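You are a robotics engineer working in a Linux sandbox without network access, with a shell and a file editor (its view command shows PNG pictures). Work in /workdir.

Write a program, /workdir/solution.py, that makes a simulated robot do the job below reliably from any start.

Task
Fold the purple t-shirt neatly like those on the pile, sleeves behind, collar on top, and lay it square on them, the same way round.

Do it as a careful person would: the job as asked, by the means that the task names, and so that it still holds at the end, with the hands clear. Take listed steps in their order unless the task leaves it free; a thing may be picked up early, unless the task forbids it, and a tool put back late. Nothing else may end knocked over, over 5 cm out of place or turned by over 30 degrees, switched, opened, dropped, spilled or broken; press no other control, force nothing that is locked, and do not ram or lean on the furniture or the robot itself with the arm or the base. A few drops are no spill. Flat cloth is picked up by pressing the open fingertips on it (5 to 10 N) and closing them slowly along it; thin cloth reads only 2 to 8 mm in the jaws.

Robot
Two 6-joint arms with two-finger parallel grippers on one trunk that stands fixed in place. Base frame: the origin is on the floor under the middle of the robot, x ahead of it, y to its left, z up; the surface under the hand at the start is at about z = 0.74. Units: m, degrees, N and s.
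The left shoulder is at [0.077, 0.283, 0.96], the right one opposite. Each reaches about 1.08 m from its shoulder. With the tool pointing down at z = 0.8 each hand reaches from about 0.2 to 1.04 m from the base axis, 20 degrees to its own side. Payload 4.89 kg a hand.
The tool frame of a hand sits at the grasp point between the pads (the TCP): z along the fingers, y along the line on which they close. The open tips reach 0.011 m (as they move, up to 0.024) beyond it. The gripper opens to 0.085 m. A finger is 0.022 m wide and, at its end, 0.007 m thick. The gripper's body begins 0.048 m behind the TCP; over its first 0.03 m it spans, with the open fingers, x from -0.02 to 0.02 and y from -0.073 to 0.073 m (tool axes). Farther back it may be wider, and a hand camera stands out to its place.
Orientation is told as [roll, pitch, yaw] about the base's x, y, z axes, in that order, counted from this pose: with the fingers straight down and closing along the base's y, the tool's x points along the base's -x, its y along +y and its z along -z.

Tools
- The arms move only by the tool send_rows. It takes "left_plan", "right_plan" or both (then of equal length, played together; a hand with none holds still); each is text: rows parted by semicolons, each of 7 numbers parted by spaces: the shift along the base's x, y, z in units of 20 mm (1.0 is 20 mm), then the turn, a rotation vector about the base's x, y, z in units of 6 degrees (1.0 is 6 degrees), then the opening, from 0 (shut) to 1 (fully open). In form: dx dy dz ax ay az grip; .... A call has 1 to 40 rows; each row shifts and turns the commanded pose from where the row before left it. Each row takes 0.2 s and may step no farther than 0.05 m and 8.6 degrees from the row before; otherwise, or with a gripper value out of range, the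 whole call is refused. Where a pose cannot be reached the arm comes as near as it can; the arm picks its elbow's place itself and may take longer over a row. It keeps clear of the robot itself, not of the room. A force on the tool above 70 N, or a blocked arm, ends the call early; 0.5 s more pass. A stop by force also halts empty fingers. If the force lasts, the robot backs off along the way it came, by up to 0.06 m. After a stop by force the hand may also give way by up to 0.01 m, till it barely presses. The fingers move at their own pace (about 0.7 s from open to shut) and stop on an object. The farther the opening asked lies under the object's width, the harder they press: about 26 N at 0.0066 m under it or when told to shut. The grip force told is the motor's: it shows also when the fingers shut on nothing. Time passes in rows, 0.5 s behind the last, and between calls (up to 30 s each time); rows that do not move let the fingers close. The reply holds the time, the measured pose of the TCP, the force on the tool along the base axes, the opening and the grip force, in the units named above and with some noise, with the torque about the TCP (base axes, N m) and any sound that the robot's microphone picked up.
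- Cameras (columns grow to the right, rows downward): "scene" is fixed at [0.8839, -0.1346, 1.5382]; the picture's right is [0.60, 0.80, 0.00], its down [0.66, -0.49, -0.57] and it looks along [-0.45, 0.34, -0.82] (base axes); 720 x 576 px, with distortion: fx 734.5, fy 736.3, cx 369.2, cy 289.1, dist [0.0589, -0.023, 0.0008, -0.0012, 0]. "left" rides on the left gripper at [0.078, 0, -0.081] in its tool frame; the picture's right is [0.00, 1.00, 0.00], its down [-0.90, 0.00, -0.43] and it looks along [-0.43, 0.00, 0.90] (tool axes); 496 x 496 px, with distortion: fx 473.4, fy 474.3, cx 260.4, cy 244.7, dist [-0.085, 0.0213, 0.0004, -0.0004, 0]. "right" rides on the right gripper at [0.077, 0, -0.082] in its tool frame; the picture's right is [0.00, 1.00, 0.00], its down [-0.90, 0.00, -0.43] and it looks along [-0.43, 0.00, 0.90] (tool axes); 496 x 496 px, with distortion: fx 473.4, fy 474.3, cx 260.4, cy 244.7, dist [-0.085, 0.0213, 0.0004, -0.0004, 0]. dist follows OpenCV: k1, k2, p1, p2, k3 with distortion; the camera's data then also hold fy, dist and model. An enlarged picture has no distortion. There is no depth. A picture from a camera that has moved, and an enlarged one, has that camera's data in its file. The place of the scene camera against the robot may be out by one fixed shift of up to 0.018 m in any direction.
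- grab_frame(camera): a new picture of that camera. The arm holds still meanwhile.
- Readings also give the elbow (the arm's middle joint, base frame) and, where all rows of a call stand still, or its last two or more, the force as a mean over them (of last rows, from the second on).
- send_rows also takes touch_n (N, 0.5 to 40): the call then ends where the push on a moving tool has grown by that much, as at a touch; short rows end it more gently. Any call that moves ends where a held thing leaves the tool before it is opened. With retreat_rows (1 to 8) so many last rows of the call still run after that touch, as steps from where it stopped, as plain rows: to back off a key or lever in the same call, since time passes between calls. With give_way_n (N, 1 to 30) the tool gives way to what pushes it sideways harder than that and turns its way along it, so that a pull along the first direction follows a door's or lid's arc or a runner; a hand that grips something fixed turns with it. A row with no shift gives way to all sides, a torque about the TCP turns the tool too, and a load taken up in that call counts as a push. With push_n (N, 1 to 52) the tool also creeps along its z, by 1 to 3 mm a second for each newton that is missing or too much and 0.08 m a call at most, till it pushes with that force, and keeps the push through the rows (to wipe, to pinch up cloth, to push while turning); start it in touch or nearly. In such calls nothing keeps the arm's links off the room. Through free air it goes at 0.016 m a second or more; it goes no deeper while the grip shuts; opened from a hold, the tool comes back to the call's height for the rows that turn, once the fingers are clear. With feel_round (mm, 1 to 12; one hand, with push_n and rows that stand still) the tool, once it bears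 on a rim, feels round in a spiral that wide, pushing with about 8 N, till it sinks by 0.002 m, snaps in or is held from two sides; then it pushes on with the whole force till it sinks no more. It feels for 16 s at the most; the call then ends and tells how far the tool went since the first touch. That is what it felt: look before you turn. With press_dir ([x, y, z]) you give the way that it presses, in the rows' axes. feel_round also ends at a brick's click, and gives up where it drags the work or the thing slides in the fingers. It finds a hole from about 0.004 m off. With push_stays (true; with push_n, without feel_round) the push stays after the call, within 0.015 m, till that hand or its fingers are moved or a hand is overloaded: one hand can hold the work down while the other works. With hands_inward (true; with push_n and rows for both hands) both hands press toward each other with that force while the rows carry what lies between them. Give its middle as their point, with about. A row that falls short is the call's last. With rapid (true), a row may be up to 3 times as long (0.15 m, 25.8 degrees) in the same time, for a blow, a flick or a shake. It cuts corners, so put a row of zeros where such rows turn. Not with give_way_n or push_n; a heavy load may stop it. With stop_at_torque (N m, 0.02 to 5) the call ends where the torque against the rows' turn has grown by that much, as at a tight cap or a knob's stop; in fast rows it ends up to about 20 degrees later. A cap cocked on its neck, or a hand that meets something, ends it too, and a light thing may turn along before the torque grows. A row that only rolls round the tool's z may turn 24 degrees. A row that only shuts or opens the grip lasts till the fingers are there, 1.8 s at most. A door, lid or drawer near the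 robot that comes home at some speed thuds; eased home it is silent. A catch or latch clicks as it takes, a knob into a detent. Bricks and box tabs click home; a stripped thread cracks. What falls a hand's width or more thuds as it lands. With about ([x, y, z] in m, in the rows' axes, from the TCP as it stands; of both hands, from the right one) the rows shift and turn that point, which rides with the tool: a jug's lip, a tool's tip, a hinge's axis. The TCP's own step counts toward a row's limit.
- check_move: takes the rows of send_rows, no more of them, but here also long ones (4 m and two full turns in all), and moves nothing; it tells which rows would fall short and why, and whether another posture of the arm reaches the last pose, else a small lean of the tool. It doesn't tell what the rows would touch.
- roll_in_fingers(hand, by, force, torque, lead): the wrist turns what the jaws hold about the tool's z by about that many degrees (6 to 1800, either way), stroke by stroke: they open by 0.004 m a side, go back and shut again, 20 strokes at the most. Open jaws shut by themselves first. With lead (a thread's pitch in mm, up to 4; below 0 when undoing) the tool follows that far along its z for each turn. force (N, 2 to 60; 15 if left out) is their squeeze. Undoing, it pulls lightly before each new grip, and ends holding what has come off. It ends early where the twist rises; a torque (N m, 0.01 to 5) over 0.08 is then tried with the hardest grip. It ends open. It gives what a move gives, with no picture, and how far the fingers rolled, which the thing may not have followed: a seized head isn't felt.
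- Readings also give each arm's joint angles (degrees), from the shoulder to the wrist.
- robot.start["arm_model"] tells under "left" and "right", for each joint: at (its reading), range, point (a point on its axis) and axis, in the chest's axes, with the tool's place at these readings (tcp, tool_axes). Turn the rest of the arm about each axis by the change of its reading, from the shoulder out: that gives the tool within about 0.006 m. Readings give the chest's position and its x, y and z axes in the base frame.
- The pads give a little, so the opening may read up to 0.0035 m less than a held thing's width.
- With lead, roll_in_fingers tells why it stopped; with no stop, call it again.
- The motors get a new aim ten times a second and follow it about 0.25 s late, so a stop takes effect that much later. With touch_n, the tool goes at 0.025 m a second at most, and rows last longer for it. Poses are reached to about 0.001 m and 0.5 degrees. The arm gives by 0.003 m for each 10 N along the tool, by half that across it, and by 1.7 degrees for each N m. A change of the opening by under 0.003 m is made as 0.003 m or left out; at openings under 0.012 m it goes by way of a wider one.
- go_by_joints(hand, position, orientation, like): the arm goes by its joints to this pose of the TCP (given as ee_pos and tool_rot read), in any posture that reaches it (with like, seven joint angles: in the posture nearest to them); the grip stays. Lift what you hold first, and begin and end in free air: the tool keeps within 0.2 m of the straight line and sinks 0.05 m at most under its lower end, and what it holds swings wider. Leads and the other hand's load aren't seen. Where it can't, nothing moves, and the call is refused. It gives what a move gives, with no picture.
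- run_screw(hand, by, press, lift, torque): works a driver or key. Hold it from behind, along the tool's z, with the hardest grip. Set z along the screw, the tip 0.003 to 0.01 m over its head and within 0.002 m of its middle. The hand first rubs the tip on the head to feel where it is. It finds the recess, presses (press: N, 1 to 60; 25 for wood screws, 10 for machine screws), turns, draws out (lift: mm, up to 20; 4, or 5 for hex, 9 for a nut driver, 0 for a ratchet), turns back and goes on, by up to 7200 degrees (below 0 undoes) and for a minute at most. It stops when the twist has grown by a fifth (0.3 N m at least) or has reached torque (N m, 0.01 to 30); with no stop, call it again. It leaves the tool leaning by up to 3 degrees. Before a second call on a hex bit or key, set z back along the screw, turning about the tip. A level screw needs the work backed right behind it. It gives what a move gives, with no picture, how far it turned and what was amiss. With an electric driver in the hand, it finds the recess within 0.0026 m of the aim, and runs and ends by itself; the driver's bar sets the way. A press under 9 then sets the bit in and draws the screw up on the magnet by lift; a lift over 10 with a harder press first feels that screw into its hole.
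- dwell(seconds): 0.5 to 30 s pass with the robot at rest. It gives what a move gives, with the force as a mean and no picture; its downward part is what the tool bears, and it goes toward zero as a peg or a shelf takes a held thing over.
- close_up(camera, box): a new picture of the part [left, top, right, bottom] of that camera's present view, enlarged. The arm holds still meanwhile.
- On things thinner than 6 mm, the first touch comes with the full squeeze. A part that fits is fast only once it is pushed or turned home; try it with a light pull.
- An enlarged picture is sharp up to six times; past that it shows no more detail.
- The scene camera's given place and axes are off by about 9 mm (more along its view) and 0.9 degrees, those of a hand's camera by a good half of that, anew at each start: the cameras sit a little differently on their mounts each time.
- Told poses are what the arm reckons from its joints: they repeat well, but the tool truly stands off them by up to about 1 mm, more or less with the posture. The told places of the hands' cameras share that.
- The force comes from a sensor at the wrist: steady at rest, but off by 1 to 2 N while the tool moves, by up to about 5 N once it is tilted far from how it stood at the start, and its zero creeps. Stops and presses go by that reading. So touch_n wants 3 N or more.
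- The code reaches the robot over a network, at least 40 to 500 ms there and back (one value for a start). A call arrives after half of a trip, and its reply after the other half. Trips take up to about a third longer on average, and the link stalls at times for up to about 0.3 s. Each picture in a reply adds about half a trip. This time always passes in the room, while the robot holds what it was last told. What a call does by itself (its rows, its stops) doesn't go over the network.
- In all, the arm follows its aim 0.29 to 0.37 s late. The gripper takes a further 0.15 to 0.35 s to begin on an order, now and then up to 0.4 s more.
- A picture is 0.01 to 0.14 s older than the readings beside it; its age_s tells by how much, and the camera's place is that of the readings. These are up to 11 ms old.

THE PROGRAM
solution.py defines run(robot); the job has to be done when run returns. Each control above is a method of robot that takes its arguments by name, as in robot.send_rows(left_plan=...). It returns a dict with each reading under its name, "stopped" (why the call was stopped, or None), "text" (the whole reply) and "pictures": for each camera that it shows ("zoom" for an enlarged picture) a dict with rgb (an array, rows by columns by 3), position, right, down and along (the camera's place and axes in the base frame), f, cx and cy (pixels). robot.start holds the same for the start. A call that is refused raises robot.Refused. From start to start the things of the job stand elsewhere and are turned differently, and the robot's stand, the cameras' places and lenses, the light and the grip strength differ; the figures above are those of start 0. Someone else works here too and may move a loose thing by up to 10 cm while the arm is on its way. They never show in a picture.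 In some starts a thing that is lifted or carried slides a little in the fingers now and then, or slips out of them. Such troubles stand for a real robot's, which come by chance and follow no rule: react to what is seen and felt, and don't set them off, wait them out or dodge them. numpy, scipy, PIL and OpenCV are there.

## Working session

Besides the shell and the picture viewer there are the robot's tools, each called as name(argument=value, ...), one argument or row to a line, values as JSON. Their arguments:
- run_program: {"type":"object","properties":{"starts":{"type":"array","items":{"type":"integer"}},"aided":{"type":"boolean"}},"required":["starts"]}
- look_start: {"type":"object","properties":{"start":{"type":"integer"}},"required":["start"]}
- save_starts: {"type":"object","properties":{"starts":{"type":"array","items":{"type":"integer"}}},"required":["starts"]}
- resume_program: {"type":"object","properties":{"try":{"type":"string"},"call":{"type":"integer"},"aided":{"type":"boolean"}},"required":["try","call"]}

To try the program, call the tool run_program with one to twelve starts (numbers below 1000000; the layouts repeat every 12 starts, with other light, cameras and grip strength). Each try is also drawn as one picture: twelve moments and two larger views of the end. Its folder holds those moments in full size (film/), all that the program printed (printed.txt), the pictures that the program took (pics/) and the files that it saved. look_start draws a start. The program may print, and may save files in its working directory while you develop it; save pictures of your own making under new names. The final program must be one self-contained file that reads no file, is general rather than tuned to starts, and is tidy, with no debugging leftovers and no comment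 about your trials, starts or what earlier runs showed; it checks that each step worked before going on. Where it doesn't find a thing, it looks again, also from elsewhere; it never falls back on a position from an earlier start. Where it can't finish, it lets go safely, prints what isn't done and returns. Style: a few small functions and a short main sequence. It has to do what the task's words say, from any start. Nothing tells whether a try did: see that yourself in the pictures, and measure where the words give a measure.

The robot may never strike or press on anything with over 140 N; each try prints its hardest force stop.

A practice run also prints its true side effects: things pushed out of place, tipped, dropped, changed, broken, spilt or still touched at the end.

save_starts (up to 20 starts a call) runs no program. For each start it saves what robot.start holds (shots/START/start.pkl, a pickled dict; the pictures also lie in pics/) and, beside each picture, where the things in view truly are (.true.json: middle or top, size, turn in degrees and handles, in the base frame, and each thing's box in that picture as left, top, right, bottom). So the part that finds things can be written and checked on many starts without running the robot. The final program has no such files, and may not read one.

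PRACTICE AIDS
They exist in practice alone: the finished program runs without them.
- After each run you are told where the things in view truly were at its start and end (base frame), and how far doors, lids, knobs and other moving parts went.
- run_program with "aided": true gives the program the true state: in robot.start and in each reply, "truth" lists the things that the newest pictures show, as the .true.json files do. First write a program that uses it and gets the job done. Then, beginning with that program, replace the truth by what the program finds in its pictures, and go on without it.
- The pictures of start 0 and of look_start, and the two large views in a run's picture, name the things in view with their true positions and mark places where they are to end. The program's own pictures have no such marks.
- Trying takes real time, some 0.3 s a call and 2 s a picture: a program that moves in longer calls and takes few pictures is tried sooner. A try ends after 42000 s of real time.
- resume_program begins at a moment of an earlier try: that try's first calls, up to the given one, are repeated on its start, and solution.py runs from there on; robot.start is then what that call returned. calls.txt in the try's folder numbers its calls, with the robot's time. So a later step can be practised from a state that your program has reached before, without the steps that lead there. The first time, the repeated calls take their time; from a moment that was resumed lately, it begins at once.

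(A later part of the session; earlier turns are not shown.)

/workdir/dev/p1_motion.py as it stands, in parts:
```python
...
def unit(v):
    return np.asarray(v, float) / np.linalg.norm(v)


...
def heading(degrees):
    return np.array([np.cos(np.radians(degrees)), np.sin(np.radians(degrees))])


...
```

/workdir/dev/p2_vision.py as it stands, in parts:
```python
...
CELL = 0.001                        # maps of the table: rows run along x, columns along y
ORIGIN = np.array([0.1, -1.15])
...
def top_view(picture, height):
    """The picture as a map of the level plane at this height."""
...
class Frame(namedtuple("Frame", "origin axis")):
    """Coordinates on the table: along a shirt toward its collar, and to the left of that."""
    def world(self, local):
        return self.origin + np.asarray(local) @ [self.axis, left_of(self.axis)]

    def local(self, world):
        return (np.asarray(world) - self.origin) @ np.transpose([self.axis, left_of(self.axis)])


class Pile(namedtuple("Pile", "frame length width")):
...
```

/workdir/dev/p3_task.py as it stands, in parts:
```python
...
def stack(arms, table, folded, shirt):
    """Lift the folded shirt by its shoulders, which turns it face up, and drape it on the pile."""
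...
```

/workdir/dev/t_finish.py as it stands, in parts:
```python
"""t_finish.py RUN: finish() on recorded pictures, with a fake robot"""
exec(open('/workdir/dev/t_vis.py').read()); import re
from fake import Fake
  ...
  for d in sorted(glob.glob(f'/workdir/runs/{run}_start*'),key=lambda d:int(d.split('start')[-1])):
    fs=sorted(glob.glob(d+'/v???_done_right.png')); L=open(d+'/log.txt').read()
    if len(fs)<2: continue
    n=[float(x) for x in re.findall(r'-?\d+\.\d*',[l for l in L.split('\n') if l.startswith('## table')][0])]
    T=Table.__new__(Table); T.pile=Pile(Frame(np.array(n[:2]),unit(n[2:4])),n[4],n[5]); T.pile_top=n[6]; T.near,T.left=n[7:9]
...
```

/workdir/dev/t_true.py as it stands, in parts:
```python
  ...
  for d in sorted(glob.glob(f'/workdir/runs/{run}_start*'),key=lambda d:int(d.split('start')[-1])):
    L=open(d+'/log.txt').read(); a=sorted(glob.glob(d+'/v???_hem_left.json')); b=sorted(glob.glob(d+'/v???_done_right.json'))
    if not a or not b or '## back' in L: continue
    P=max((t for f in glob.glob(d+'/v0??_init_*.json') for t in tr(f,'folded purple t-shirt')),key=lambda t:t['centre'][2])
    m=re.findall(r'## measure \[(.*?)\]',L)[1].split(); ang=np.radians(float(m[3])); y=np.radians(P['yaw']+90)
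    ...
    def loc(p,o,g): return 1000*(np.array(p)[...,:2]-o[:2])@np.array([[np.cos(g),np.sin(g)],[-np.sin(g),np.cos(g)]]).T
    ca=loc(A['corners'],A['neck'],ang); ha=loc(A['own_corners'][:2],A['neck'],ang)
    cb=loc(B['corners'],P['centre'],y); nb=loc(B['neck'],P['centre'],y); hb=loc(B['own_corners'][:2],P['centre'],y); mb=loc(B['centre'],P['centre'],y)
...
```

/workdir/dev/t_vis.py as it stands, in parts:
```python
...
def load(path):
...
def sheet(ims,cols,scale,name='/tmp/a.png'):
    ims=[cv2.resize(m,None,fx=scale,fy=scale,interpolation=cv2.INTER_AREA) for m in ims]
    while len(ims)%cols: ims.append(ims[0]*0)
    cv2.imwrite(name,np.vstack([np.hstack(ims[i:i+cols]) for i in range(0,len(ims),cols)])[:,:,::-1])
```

```bash
cd /workdir/dev; cat > digest.sh <<'EOF'
#!/bin/sh
for d in $(ls -d /workdir/runs/$1_start* | sort -V); do echo "== ${d##*start}"; grep "^##" $d/log.txt | grep -v "## table\|## side\|## hem\|## lift\|## over\|## done\|## extra" | sed -E 's/Hold\(.*//; s/\{.*//; s/## //' | python3 -c "
import sys,re
print(re.sub(r' +',' ',re.sub(r'-?\d\.\d+e[-+]\d+',lambda m:'%.3f'%float(m[0]),';'.join(l.strip() for l in sys.stdin))).replace('0.','.'))"; done
EOF
chmod +x digest.sh; ./digest.sh 023; python3 t_true.py 023
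cat > t_stroke.py <<'EOF'
"""t_stroke.py RUN starts: sequence of top views on the pile with truth"""
exec(open('/workdir/dev/t_vis.py').read()); import re
rows=[]
for k in sys.argv[2].split(','):
    d=f'/workdir/runs/{sys.argv[1]}_start{k}'; L=open(d+'/log.txt').read()
    n=[float(x) for x in re.findall(r'-?\d+\.\d*',[l for l in L.split('\n') if l.startswith('## table')][0])]
    pile=Pile(Frame(np.array(n[:2]),unit(n[2:4])),n[4],n[5])
    fs=sorted(glob.glob(d+'/v???_done_right.png')+glob.glob(d+'/v???_extra_right.png')); row=[]; prev=None
    T=max((t for f in glob.glob(d+'/v0??_init_*.json') for t in (json.load(open(f)).get('truth') or []) if t['name']=='folded purple t-shirt'),key=lambda t:t['centre'][2]); F=Frame(np.array(T['centre'][:2]),heading(T['yaw']+90))
    for f in fs[0::2]:
        P=load(f[:-4]); B=[t for t in P['truth'] if t['name']=='purple t-shirt'][0]
        if prev is not None and np.linalg.norm(np.subtract(prev['corners'],B['corners']))<0.002: continue
        prev=B; cb=F.local(np.array(B['corners'])[:,:2])*1000; cb=cb[np.argsort(cb[:,0])]
        print(k,os.path.basename(f)[:9] if 0 else f[-20:-10],'neck',(F.local(B['neck'][:2])*1000).round(),round(B['neck'][2]*1000-782),'hem',(F.local(np.array(B['own_corners'])[:2,:2])[:,0]*1000).round(),'near',cb[:2,0].round(),'far',cb[2:,0].round(),'mid',(F.local(B['centre'][:2])*1000).round(),'h',round(B['top_z']*1000-782))
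        v=top_view(P,0.80); g=np.stack(np.meshgrid(np.arange(0.15,-0.14,-0.0005),np.arange(0.13,-0.13,-0.0005),indexing='ij'),-1)
        c=np.float32((pile.frame.world(g)-ORIGIN)/CELL); im=cv2.remap(v.rgb,c[...,1],c[...,0],cv2.INTER_CUBIC)
        im=np.uint8(np.clip(np.float32(im)*(125/np.median(im[200:440,160:400].mean(2))),0,255))
        cv2.rectangle(im,(264-189,292-229),(264+189,292+229),(255,0,0),1); cv2.putText(im,k+' '+str(len(row)),(4,30),0,1,(255,0,0),2); row.append(im)
    rows.append(row)
m=max(map(len,rows)); sheet([im for r in rows for im in r+[r[0]*0]*(m-len(r))],m,float(sys.argv[3]))
EOF
python3 t_stroke.py 023 242,245,247,248,251 0.62
```

```text
== 240
spread 0 [-] tips58;spread 1 [.776 .300 .400 75] hem0;spread 2 [.887 .303 .434 175] flat None;measure [ .418 .193 .961 176.664] [ .217 -.002];measure [ .229 .192 .969 177.664] [.119 . ];stack (26, 0);layers left 0 8.0;layers right 0 8.4;final [-.022 .007 .031 .876 .015 .989] [-.107 -.106] [.121 .1 ];stroke .05;stroke .075
== 241
spread 0 [-] tips58;spread 1 [.784 .288 .410 75] hem0;spread 2 [.910 .283 .438 180] shoulders72;spread 3 [.777 .307 .363 65 UP] hem0F;spread 4 [.902 .311 .443 180] flat None;mishap the hands cannot both reach the shirt's side
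== 242
spread 0 [-] tips58;spread 1 [.766 .280 .400 80] hem0;spread 2 [.933 .306 .440 175] flat None;measure [ .419 .181 .995 176.257] [.218 .003];measure [ .234 .181 .993 177.257] [.122 .004];stack (26, 0);layers left 0 6.6;layers right 0 4.6;final [-.026 .002 .039 .842 .008 .994] [-.117 -.093] [.115 .099];stroke .05;final [-.022 .003 .035 .882 .011 .989] [-.116 -.093] [.117 .099];stroke .05;stroke .075
== 243
spread 0 [-] tips58;spread 1 [.816 .235 .407 80] hem0;spread 2 [.878 .283 .439 180] flat None;measure [ .425 .185 .978 179.364] [ .219 -.004];measure [ .22 .198 .954 168.864] [ .113 -.001];stack (26, 0);layers left 0 7.9;layers right 0 6.5;final [-.028 .007 .039 .872 .009 .972] [-.105 -.097] [.115 .108];stroke .075;stroke .05
== 244
spread 0 [-] tips58;spread 1 [.841 .304 .412 80] hem0;spread 2 [.935 .318 .438 180] flat None;measure [ .422 .18 1.004 -179.237] [.219 .007];measure [ .227 .183 .995 -178.737] [.119 .007];stack (26, 0);layers left 0 8.0;layers right 0 8.8;final [-.027 -.001 .032 .887 .009 1.003] [-.109 -.098] [.116 .094];stroke .05;stroke .075
== 245
spread 0 [-] tips58;mishap stopped in row 5 (left hand): the held thing left the tool; the commanded pose is now the measured one;spread 1 [-] tips58;spread 2 [.771 .270 .409 75] hem0;spread 3 [.926 .308 .452 -175] flat None;measure [ .423 .183 .992 -177.696] [.22 .001];measure [ .226 .188 .988 179.804] [.119 .004];stack (26, 0);layers left 10 7.9;layers right 0 8.9;final [-.017 -.003 .035 .889 .019 .973] [-.102 -.102] [.126 .096];stroke .075;stroke .05
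== 246
spread 0 [-] tips58;spread 1 [.855 .265 .421 85] hem0;spread 2 [.907 .288 .440 180] flat None;measure [.421 .172 .994 179.000] [.217 .006];measure [.229 .177 .990 178.500] [.12 .008];stack (26, 0);layers left 0 8.9;layers right 0 7.2;final [-.026 .002 .035 .903 .011 1.009] [-.11 -.088] [.117 .103];stroke .05;stroke .075
== 247
spread 0 [-] tips58;spread 1 [.840 .296 .409 80] hem0;spread 2 [.924 .316 .447 -175] flat None;missed ['left'];measure [ .424 .186 .987 -176.979] [.22 .01];measure [ .222 .191 .983 176.521] [.116 .009];stack (26, 0);layers left 0 8.200;layers right 0 8.200;final [-.004 -.001 .036 .888 .031 .969] [-.101 -.102] [.136 .096];mishap the shirt does not lie smooth and square on the pile;stroke .075;stroke .05
== 248
spread 0 [-] tips58;spread 1 [.784 .283 .410 80] hem0;spread 2 [.900 .308 .435 180] flat None;measure [.419 .170 .997 176.900] [.218 .001];measure [.230 .175 .986 175.900] [.121 .005];stack (26, 42);layers left 0 7.2;layers right 0 7.5;final [-.027 -.001 .04 .789 .008 .996] [-.116 -.092] [.114 .09 ];stroke .05;final [-.019 . .034 .886 .014 .991] [-.115 -.093] [.12 .091];stroke .05;stroke .075
== 249
spread 0 [-] tips58;spread 1 [.827 .264 .425 85] hem0;spread 2 [.920 .294 .440 175] flat None;measure [.422 .176 .990 179.500] [ .217 -.005];measure [ .231 .18 .984 177.027] [ .12 -.001];stack (26, 0);layers left 0 7.7;layers right 0 7.3;final [. .011 .046 .854 .031 .956] [-.104 -.094] [.137 .106];mishap the shirt does not lie smooth and square on the pile;stroke .075;stroke .05
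== 250
spread 0 [-] tips58;mishap stopped in row 5 (left hand): the held thing left the tool; the commanded pose is now the measured one;spread 1 [-] tips58;spread 2 [-] tips58;spread 3 [.700 .299 .351 59] shoulders72;mishap the cloth has slipped from the fingers;spread 4 [-] tips58;spread 5 [-] tips58;mishap the shirt did not come to lie flat
== 251
spread 0 [-] tips58;spread 1 [.777 .304 .397 75] hem0;spread 2 [.918 .316 .440 180] flat None;measure [ .423 .181 .988 179.244] [.221 .011];measure [ .226 .184 .971 172.744] [.118 .008];stack (26, 0);layers left 0 8.7;layers right 0 8.1;final [-.033 .008 .033 .887 . .997] [-.115 -.091] [.106 .099];stroke .075;final [-.023 .009 .035 .914 .007 .991] [-.113 -.093] [.113 .099];stroke .075;stroke .05
240 L 229 table: neck-fold 223 neck-hem  46 | pile: neck-fold 212 neck-hem  26 | neck 107   0 mid  -9  -6 near -103  -94, -108  91 far 101  -82,  82  92 h 38 (39)
242 L 234 table: neck-fold 224 neck-hem  54 | pile: neck-fold 209 neck-hem  34 | neck  94   0 mid -20   2 near -116  -83, -114  97 far  96  -84,  82  80 h 35 (37)
243 L 220 table: neck-fold 215 neck-hem  42 | pile: neck-fold 198 neck-hem  25 | neck 101   5 mid  -9   7 near -105  -84,  -88 103 far  89  -90,  75  95 h 42 (46)
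244 L 227 table: neck-fold 217 neck-hem  38 | pile: neck-fold 208 neck-hem  20 | neck 103 -10 mid -12  -6 near -106  -90, -105  94 far  89  -94,  92  85 h 36 (39)
245 L 226 table: neck-fold 218 neck-hem  36 | pile: neck-fold 186 neck-hem  -4 | neck  89  -3 mid  -2  -3 near  -93  -99, -101  87 far 101  -92,  84  92 h 49 (41)
246 L 229 table: neck-fold 226 neck-hem  58 | pile: neck-fold 216 neck-hem  44 | neck 110  -3 mid -12   9 near -112  -76, -102 100 far  96  -84,  93  82 h 40 (42)
247 L 222 table: neck-fold 216 neck-hem  39 | pile: neck-fold 207 neck-hem  29 | neck 125 -15 mid  11  -6 near  -82  -97,  -82  88 far 105  -82, 105  84 h 43 (40)
248 L 230 table: neck-fold 226 neck-hem  46 | pile: neck-fold 210 neck-hem  26 | neck  97  -2 mid -17  -1 near -111  -91, -114  87 far  93  -79,  86  75 h 37 (43)
249 L 231 table: neck-fold 223 neck-hem  57 | pile: neck-fold 176 neck-hem   7 | neck 101 -11 mid  13   3 near  -85  -73,  -63 107 far 108  -85, 128  66 h 49 (48)
251 L 226 table: neck-fold 221 neck-hem  38 | pile: neck-fold 202 neck-hem  16 | neck  90  -8 mid -19   0 near -114  -78, -109  97 far  83  -81,  67  89 h 37 (39)
mean [227, 221, 45, 202, 22, 102, -5, -8, 0, -103, -86, -99, 95, 96, -85, 90, 84, 41, 41]
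242 /v103_done neck [94. -0.] 1 hem [62. 60.] near [-116. -114.] far [82. 96.] mid [-20.   2.] h 35
242 /v110_done neck [95. -1.] 1 hem [62. 61.] near [-116. -113.] far [84. 97.] mid [-19.   2.] h 35
242 v121_extra neck [96. -1.] 1 hem [62. 61.] near [-116. -113.] far [86. 97.] mid [-19.   2.] h 35
242 v128_extra neck [96. -1.] 1 hem [62. 61.] near [-116. -113.] far [86. 97.] mid [-19.   2.] h 35
245 /v116_done neck [89. -3.] 30 hem [ 83. 102.] near [-101.  -93.] far [ 84. 101.] mid [-2. -3.] h 49
245 v134_extra neck [112.   2.] 8 hem [ 84. 103.] near [-100.  -92.] far [ 85. 102.] mid [-0. -3.] h 39
247 /v110_done neck [125. -15.] 10 hem [103.  89.] near [-82. -82.] far [105. 105.] mid [11. -6.] h 43
247 v124_extra neck [129. -11.] 2 hem [105.  92.] near [-78. -78.] far [108. 139.] mid [14. -6.] h 37
247 v131_extra neck [136. -10.] 2 hem [110.  97.] near [-73. -70.] far [112. 148.] mid [20. -6.] h 37
248 /v103_done neck [97. -2.] 3 hem [69. 74.] near [-114. -111.] far [86. 93.] mid [-17.  -1.] h 37
248 /v110_done neck [100.  -1.] 1 hem [70. 74.] near [-114. -110.] far [ 89. 101.] mid [-14.  -1.] h 31
248 v121_extra neck [105.  -2.] 1 hem [72. 74.] near [-112. -108.] far [ 92. 105.] mid [-12.  -1.] h 32
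248 v128_extra neck [109.  -2.] 1 hem [72. 75.] near [-111. -107.] far [ 97. 108.] mid [-10.  -0.] h 31
251 /v105_done neck [90. -8.] 27 hem [71. 76.] near [-114. -109.] far [67. 83.] mid [-19.   0.] h 37
251 /v112_done neck [ 98. -10.] 23 hem [72. 76.] near [-112. -106.] far [69. 88.] mid [-17.   1.] h 36
251 v123_extra neck [103. -10.] 22 hem [72. 77.] near [-109. -103.] far [78. 91.] mid [-14.   0.] h 38
251 v130_extra neck [108.  -9.] 16 hem [73. 77.] near [-106. -101.] far [ 82. 100.] mid [-12.   1.] h 40
```

View /tmp/a.png

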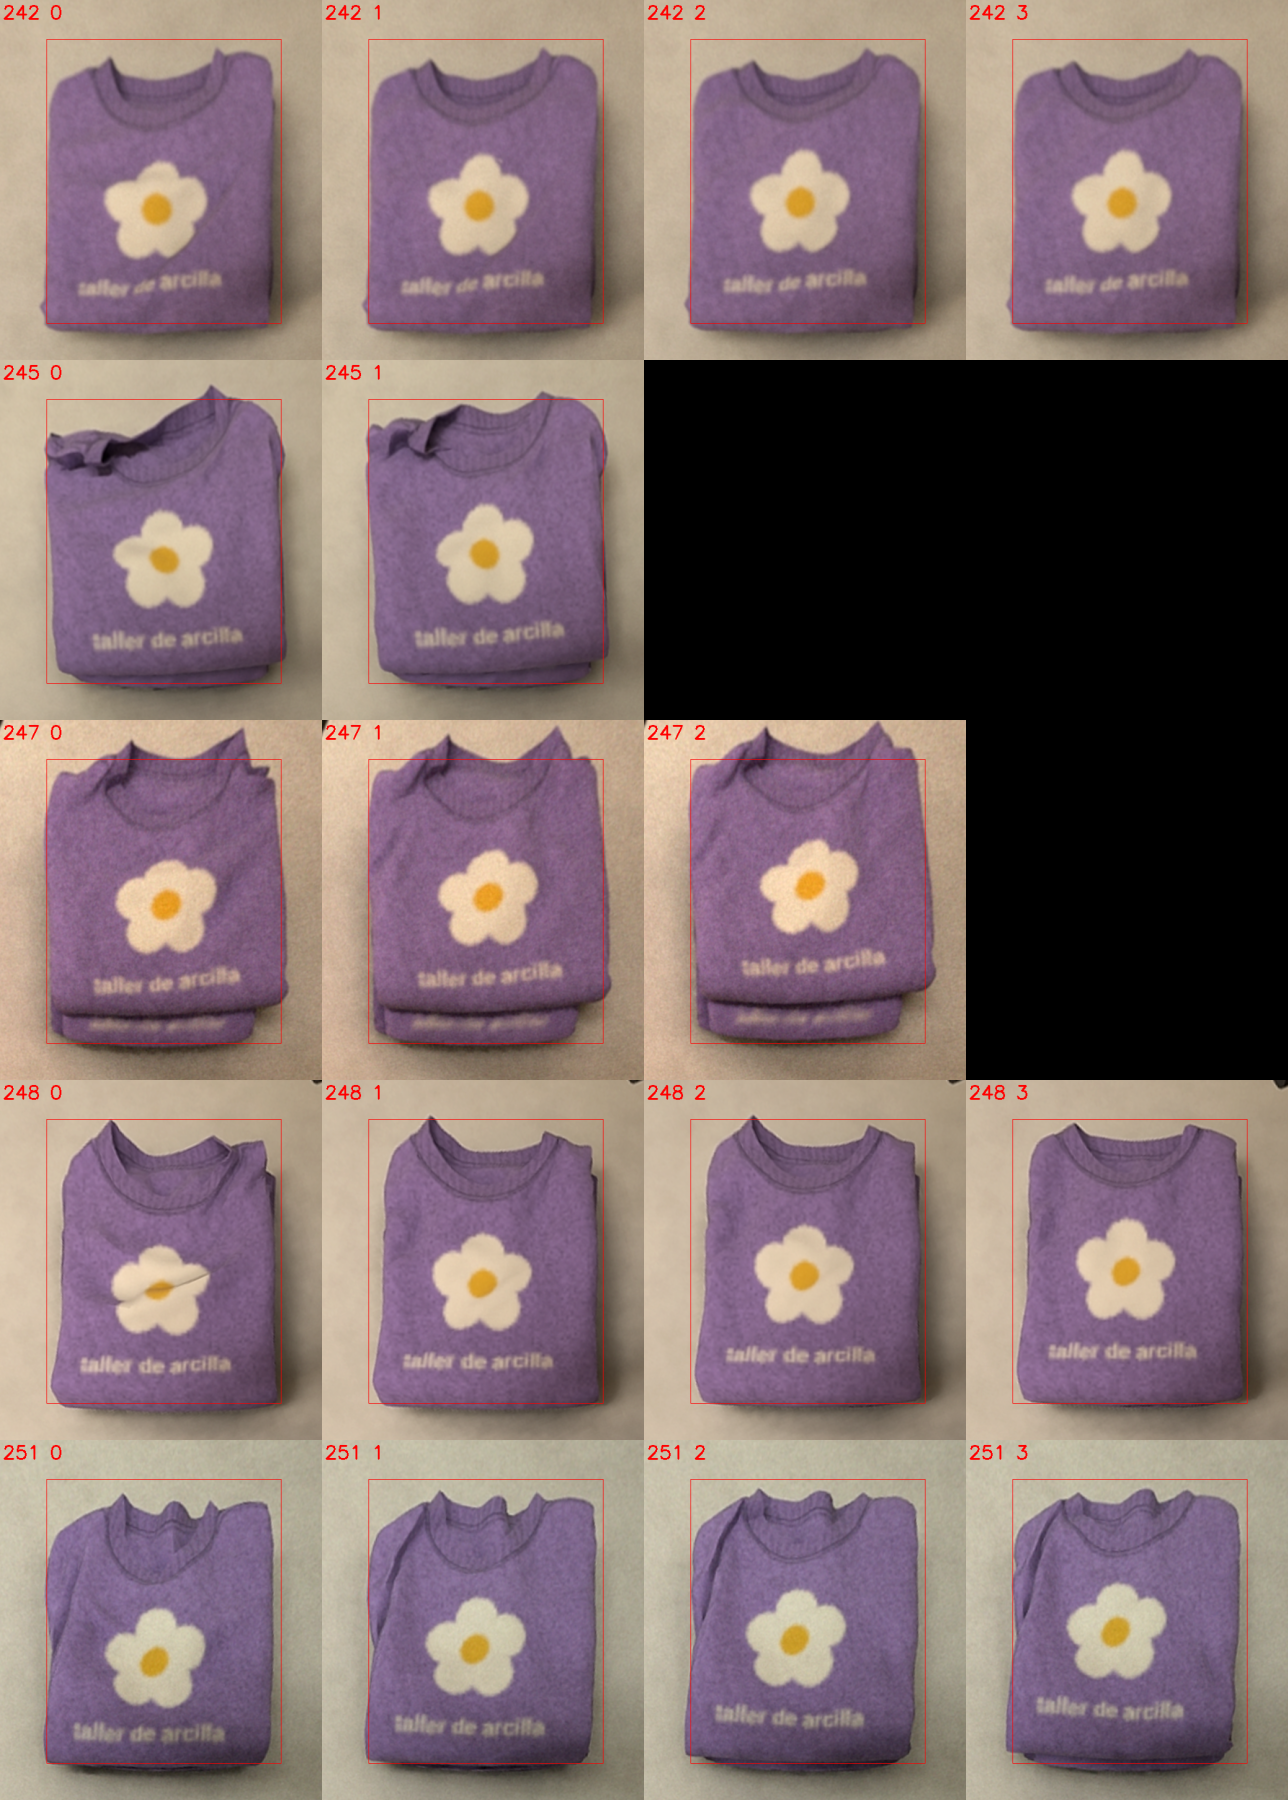

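```bash
cd /workdir; ls dev; ls
```

```text
brief.py
build.sh
cal.py
digest.sh
e1.py
e2.py
e20.py
e21.py
e22.py
e3.py
e4.py
e5.py
ed.py
fake.py
fake2.py
hooks.py
lib0.py
lib1.py
mksaved.py
mkset.py
mont.py
p1_motion.py
p1_motion_v5.py
p1_motion_v6.py
p1_motion_v7.py
p1_old.py
p1_v3.py
p1_v4.py
p2_v3.py
p2_v4.py
p2_vision.py
p2_vision_v5.py
p2_vision_v6.py
p2_vision_v7.py
p3_old.py
p3_task.py
p3_task_v5.py
p3_task_v6.py
p3_task_v7.py
p3_v3.py
p3_v4.py
probe2.py
saved.py
show.py
t.py
t_bite.py
t_check.py
t_collar.py
t_corner.py
t_crease.py
t_done.py
t_drag.py
t_edge.py
t_finish.py
t_fit.py
t_fit2.py
t_grasp.py
t_heap.py
t_hem.py
t_hold.py
t_len.py
t_lift.py
t_lift2.py
t_lift3.py
t_r1.py
t_reach.py
t_site.py
t_stroke.py
t_true.py
t_vis.py
t_width.py
var1.py
var2.py
var3.py
var4.py
var5.py
var6.py
var7.py
var8.py
vis.py
x1.py
x2.py
x3.py
x4.py
x5.py
xlib.py
dev
pics
runs
shots
solution.py
start0
```

```bash
cd /workdir/dev; cat p1_motion.py
```

```text
"""Spread the loose purple t-shirt, fold it like those on the pile and lay it on them."""
import itertools
from collections import namedtuple
from contextlib import suppress

import cv2
import numpy as np
from scipy.ndimage import gaussian_filter1d, maximum_filter1d
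from scipy.optimize import least_squares
from scipy.spatial.transform import Rotation

HANDS = ("left", "right")
SIDE = {"left": 1, "right": -1}
SHOULDER = {hand: np.array([0.06, 0.42 * SIDE[hand], 0.96]) for hand in HANDS}
UP = np.array([0.0, 0.0, 1.0])
TABLE = 0.74
TIPS = 0.024        # how far nearly shut fingertips reach beyond the TCP
STROKE = 0.085      # opening of the jaws at grip 1
REACH = 0.805       # longest distance from shoulder to wrist that is asked of an arm
TRIES = 4           # of the whole job
ROUNDS = 12         # of lifting and draping the shirt in one try


class Mishap(Exception):
    """A step did not have the effect that it should have."""


def unit(v):
    return np.asarray(v, float) / np.linalg.norm(v)


def left_of(v):
    return np.array([-v[1], v[0]])


def bearing(v):
    return np.degrees(np.arctan2(v[1], v[0]))


def heading(degrees):
    return np.array([np.cos(np.radians(degrees)), np.sin(np.radians(degrees))])


# ------------------------------------------------------------------ arms

def pose(xy, z, yaw, grip, tilt=(0, 0)):
    """Pose of the fingertips. They lean from straight down toward `tilt`, by its length in degrees."""
    return np.array([xy[0], xy[1], z, yaw, tilt[0], tilt[1], grip], float)


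def turn_of(p):
    return Rotation.from_rotvec([p[5], -p[4], 0], degrees=True) * Rotation.from_euler("z", p[3], degrees=True)


def tcp_of(p):
    return p[:3] + turn_of(p).apply(TIPS * UP)


def raised(p, by):
    return p + [0, 0, by, 0, 0, 0, 0]


def shifted(p, by):
    return p + [*by, 0, 0, 0, 0, 0]


def gripping(p, grip):
    return np.append(p[:6], grip)


def arm_span(hand, p):
    """Distance from the shoulder to the first wrist joint at this pose."""
    fingers = turn_of(p).apply(-UP)
    wrist = tcp_of(p) - 0.242 * fingers - SHOULDER[hand]
    offset = np.degrees(np.arcsin(min(1.0, 0.134 / np.linalg.norm(wrist[:2]))))
    normal = np.append(left_of(heading(bearing(wrist) + SIDE[hand] * offset)), 0)
    wrist -= 0.1 * unit(np.cross(fingers, normal))
    return np.linalg.norm(wrist - normal * (wrist @ normal))


def leaned(hand, p):
    """The pose with the fingers leaning outward as little as it takes to reach it, else the nearest one."""
    p, outward = p.copy(), unit(p[:2] - SHOULDER[hand][:2])
    while arm_span(hand, p) > REACH:
        lean = p[4:6] @ outward
        p += [0, 0, 0, 0, *outward, 0] if lean < 58 else [*-0.001 * outward, 0, 0, 0, 0, 0]
        p[2] = max(p[2], TABLE + 0.0016 * (lean - 40))      # keeps the hand's camera off the table
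    return p


class Arms:
    """Moves the hands through poses and keeps the latest readings."""

    def __init__(self, robot):
        self.robot, self.readings = robot, dict(robot.start)
        self.grip = dict.fromkeys(HANDS, 1.0)

    def at(self, hand):
        turn = Rotation.from_euler("xyz", self.readings[hand + "_tool_rot"], degrees=True)
        fingers = turn.apply(-UP)
        place = self.readings[hand + "_ee_pos"] + TIPS * fingers
        tilt = fingers[:2] * np.degrees(1 / np.sinc(np.arccos(min(1.0, -fingers[2])) / np.pi))
        p = pose(place, place[2], 0, self.grip[hand], tilt)
        p[3] = (turn_of(p).inv() * turn).as_rotvec(degrees=True)[2]
        return p

    def holds(self, hand):
        return self.grip[hand] == 0 and self.readings[hand + "_gripper_width"] > 0.0008

    def can(self, paths):
        """Whether the hands can go through these poses together without the robot meeting itself."""
        plans = {hand + "_plan": self.plan([self.at(hand)] + [leaned(hand, p) for p in path]) for hand, path in paths.items()}
        with suppress(self.robot.Refused):
            return "fall short" not in self.robot.check_move(**plans)["text"]
        return False

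    def move(self, paths, step=0.046, **options):
        """Take the hands together through their lists of poses, each leg in one row or more."""
        rows = {hand: [self.at(hand)] for hand in paths}
        for leg in zip(*paths.values()):
            legs = {hand: (rows[hand][-1], goal) for hand, goal in zip(paths, leg)}
            count = max(1, *(int(np.ceil(np.linalg.norm(b[:3] - a[:3]) / step)) for a, b in legs.values()))
            for count in range(count, count + 80):
                part = {hand: [leaned(hand, p) for p in np.linspace(a, b, count + 1)[1:]]
                        for hand, (a, b) in legs.items()}
                if all(np.linalg.norm(np.diff([rows[hand][-1]] + part[hand], axis=0)[:, 3:6], axis=1).max() < 8.2
                       for hand in paths):
                    break
            for hand in paths:
                rows[hand] += part[hand]
        for first in range(0, len(rows[hand]) - 1, 40):
            plans = {hand + "_plan": self.plan(rows[hand][first:first + 41]) for hand in paths}
            try:
                self.readings.update(self.robot.send_rows(**plans, **options))
            except self.robot.Refused as refusal:
                raise Mishap(refusal) from refusal
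            self.grip.update({hand: rows[hand][first:first + 41][-1][6] for hand in paths})
            stopped = self.readings["stopped"]
            if stopped and "as much as was asked" in stopped:
                return
            if stopped:
                raise Mishap(stopped)
        if any(np.linalg.norm(self.at(hand)[:3] - rows[hand][-1][:3]) > 0.03 for hand in paths):
            raise Mishap("a hand fell short of its goal")

    @staticmethod
    def plan(poses):
        rows = [[*(tcp_of(b) - tcp_of(a)) / 0.02, *(turn_of(b) * turn_of(a).inv()).as_rotvec(degrees=True) / 6, b[6]]
                for a, b in zip(poses, poses[1:])]
        return "; ".join(" ".join(f"{v:.4f}" for v in row) for row in rows)
```

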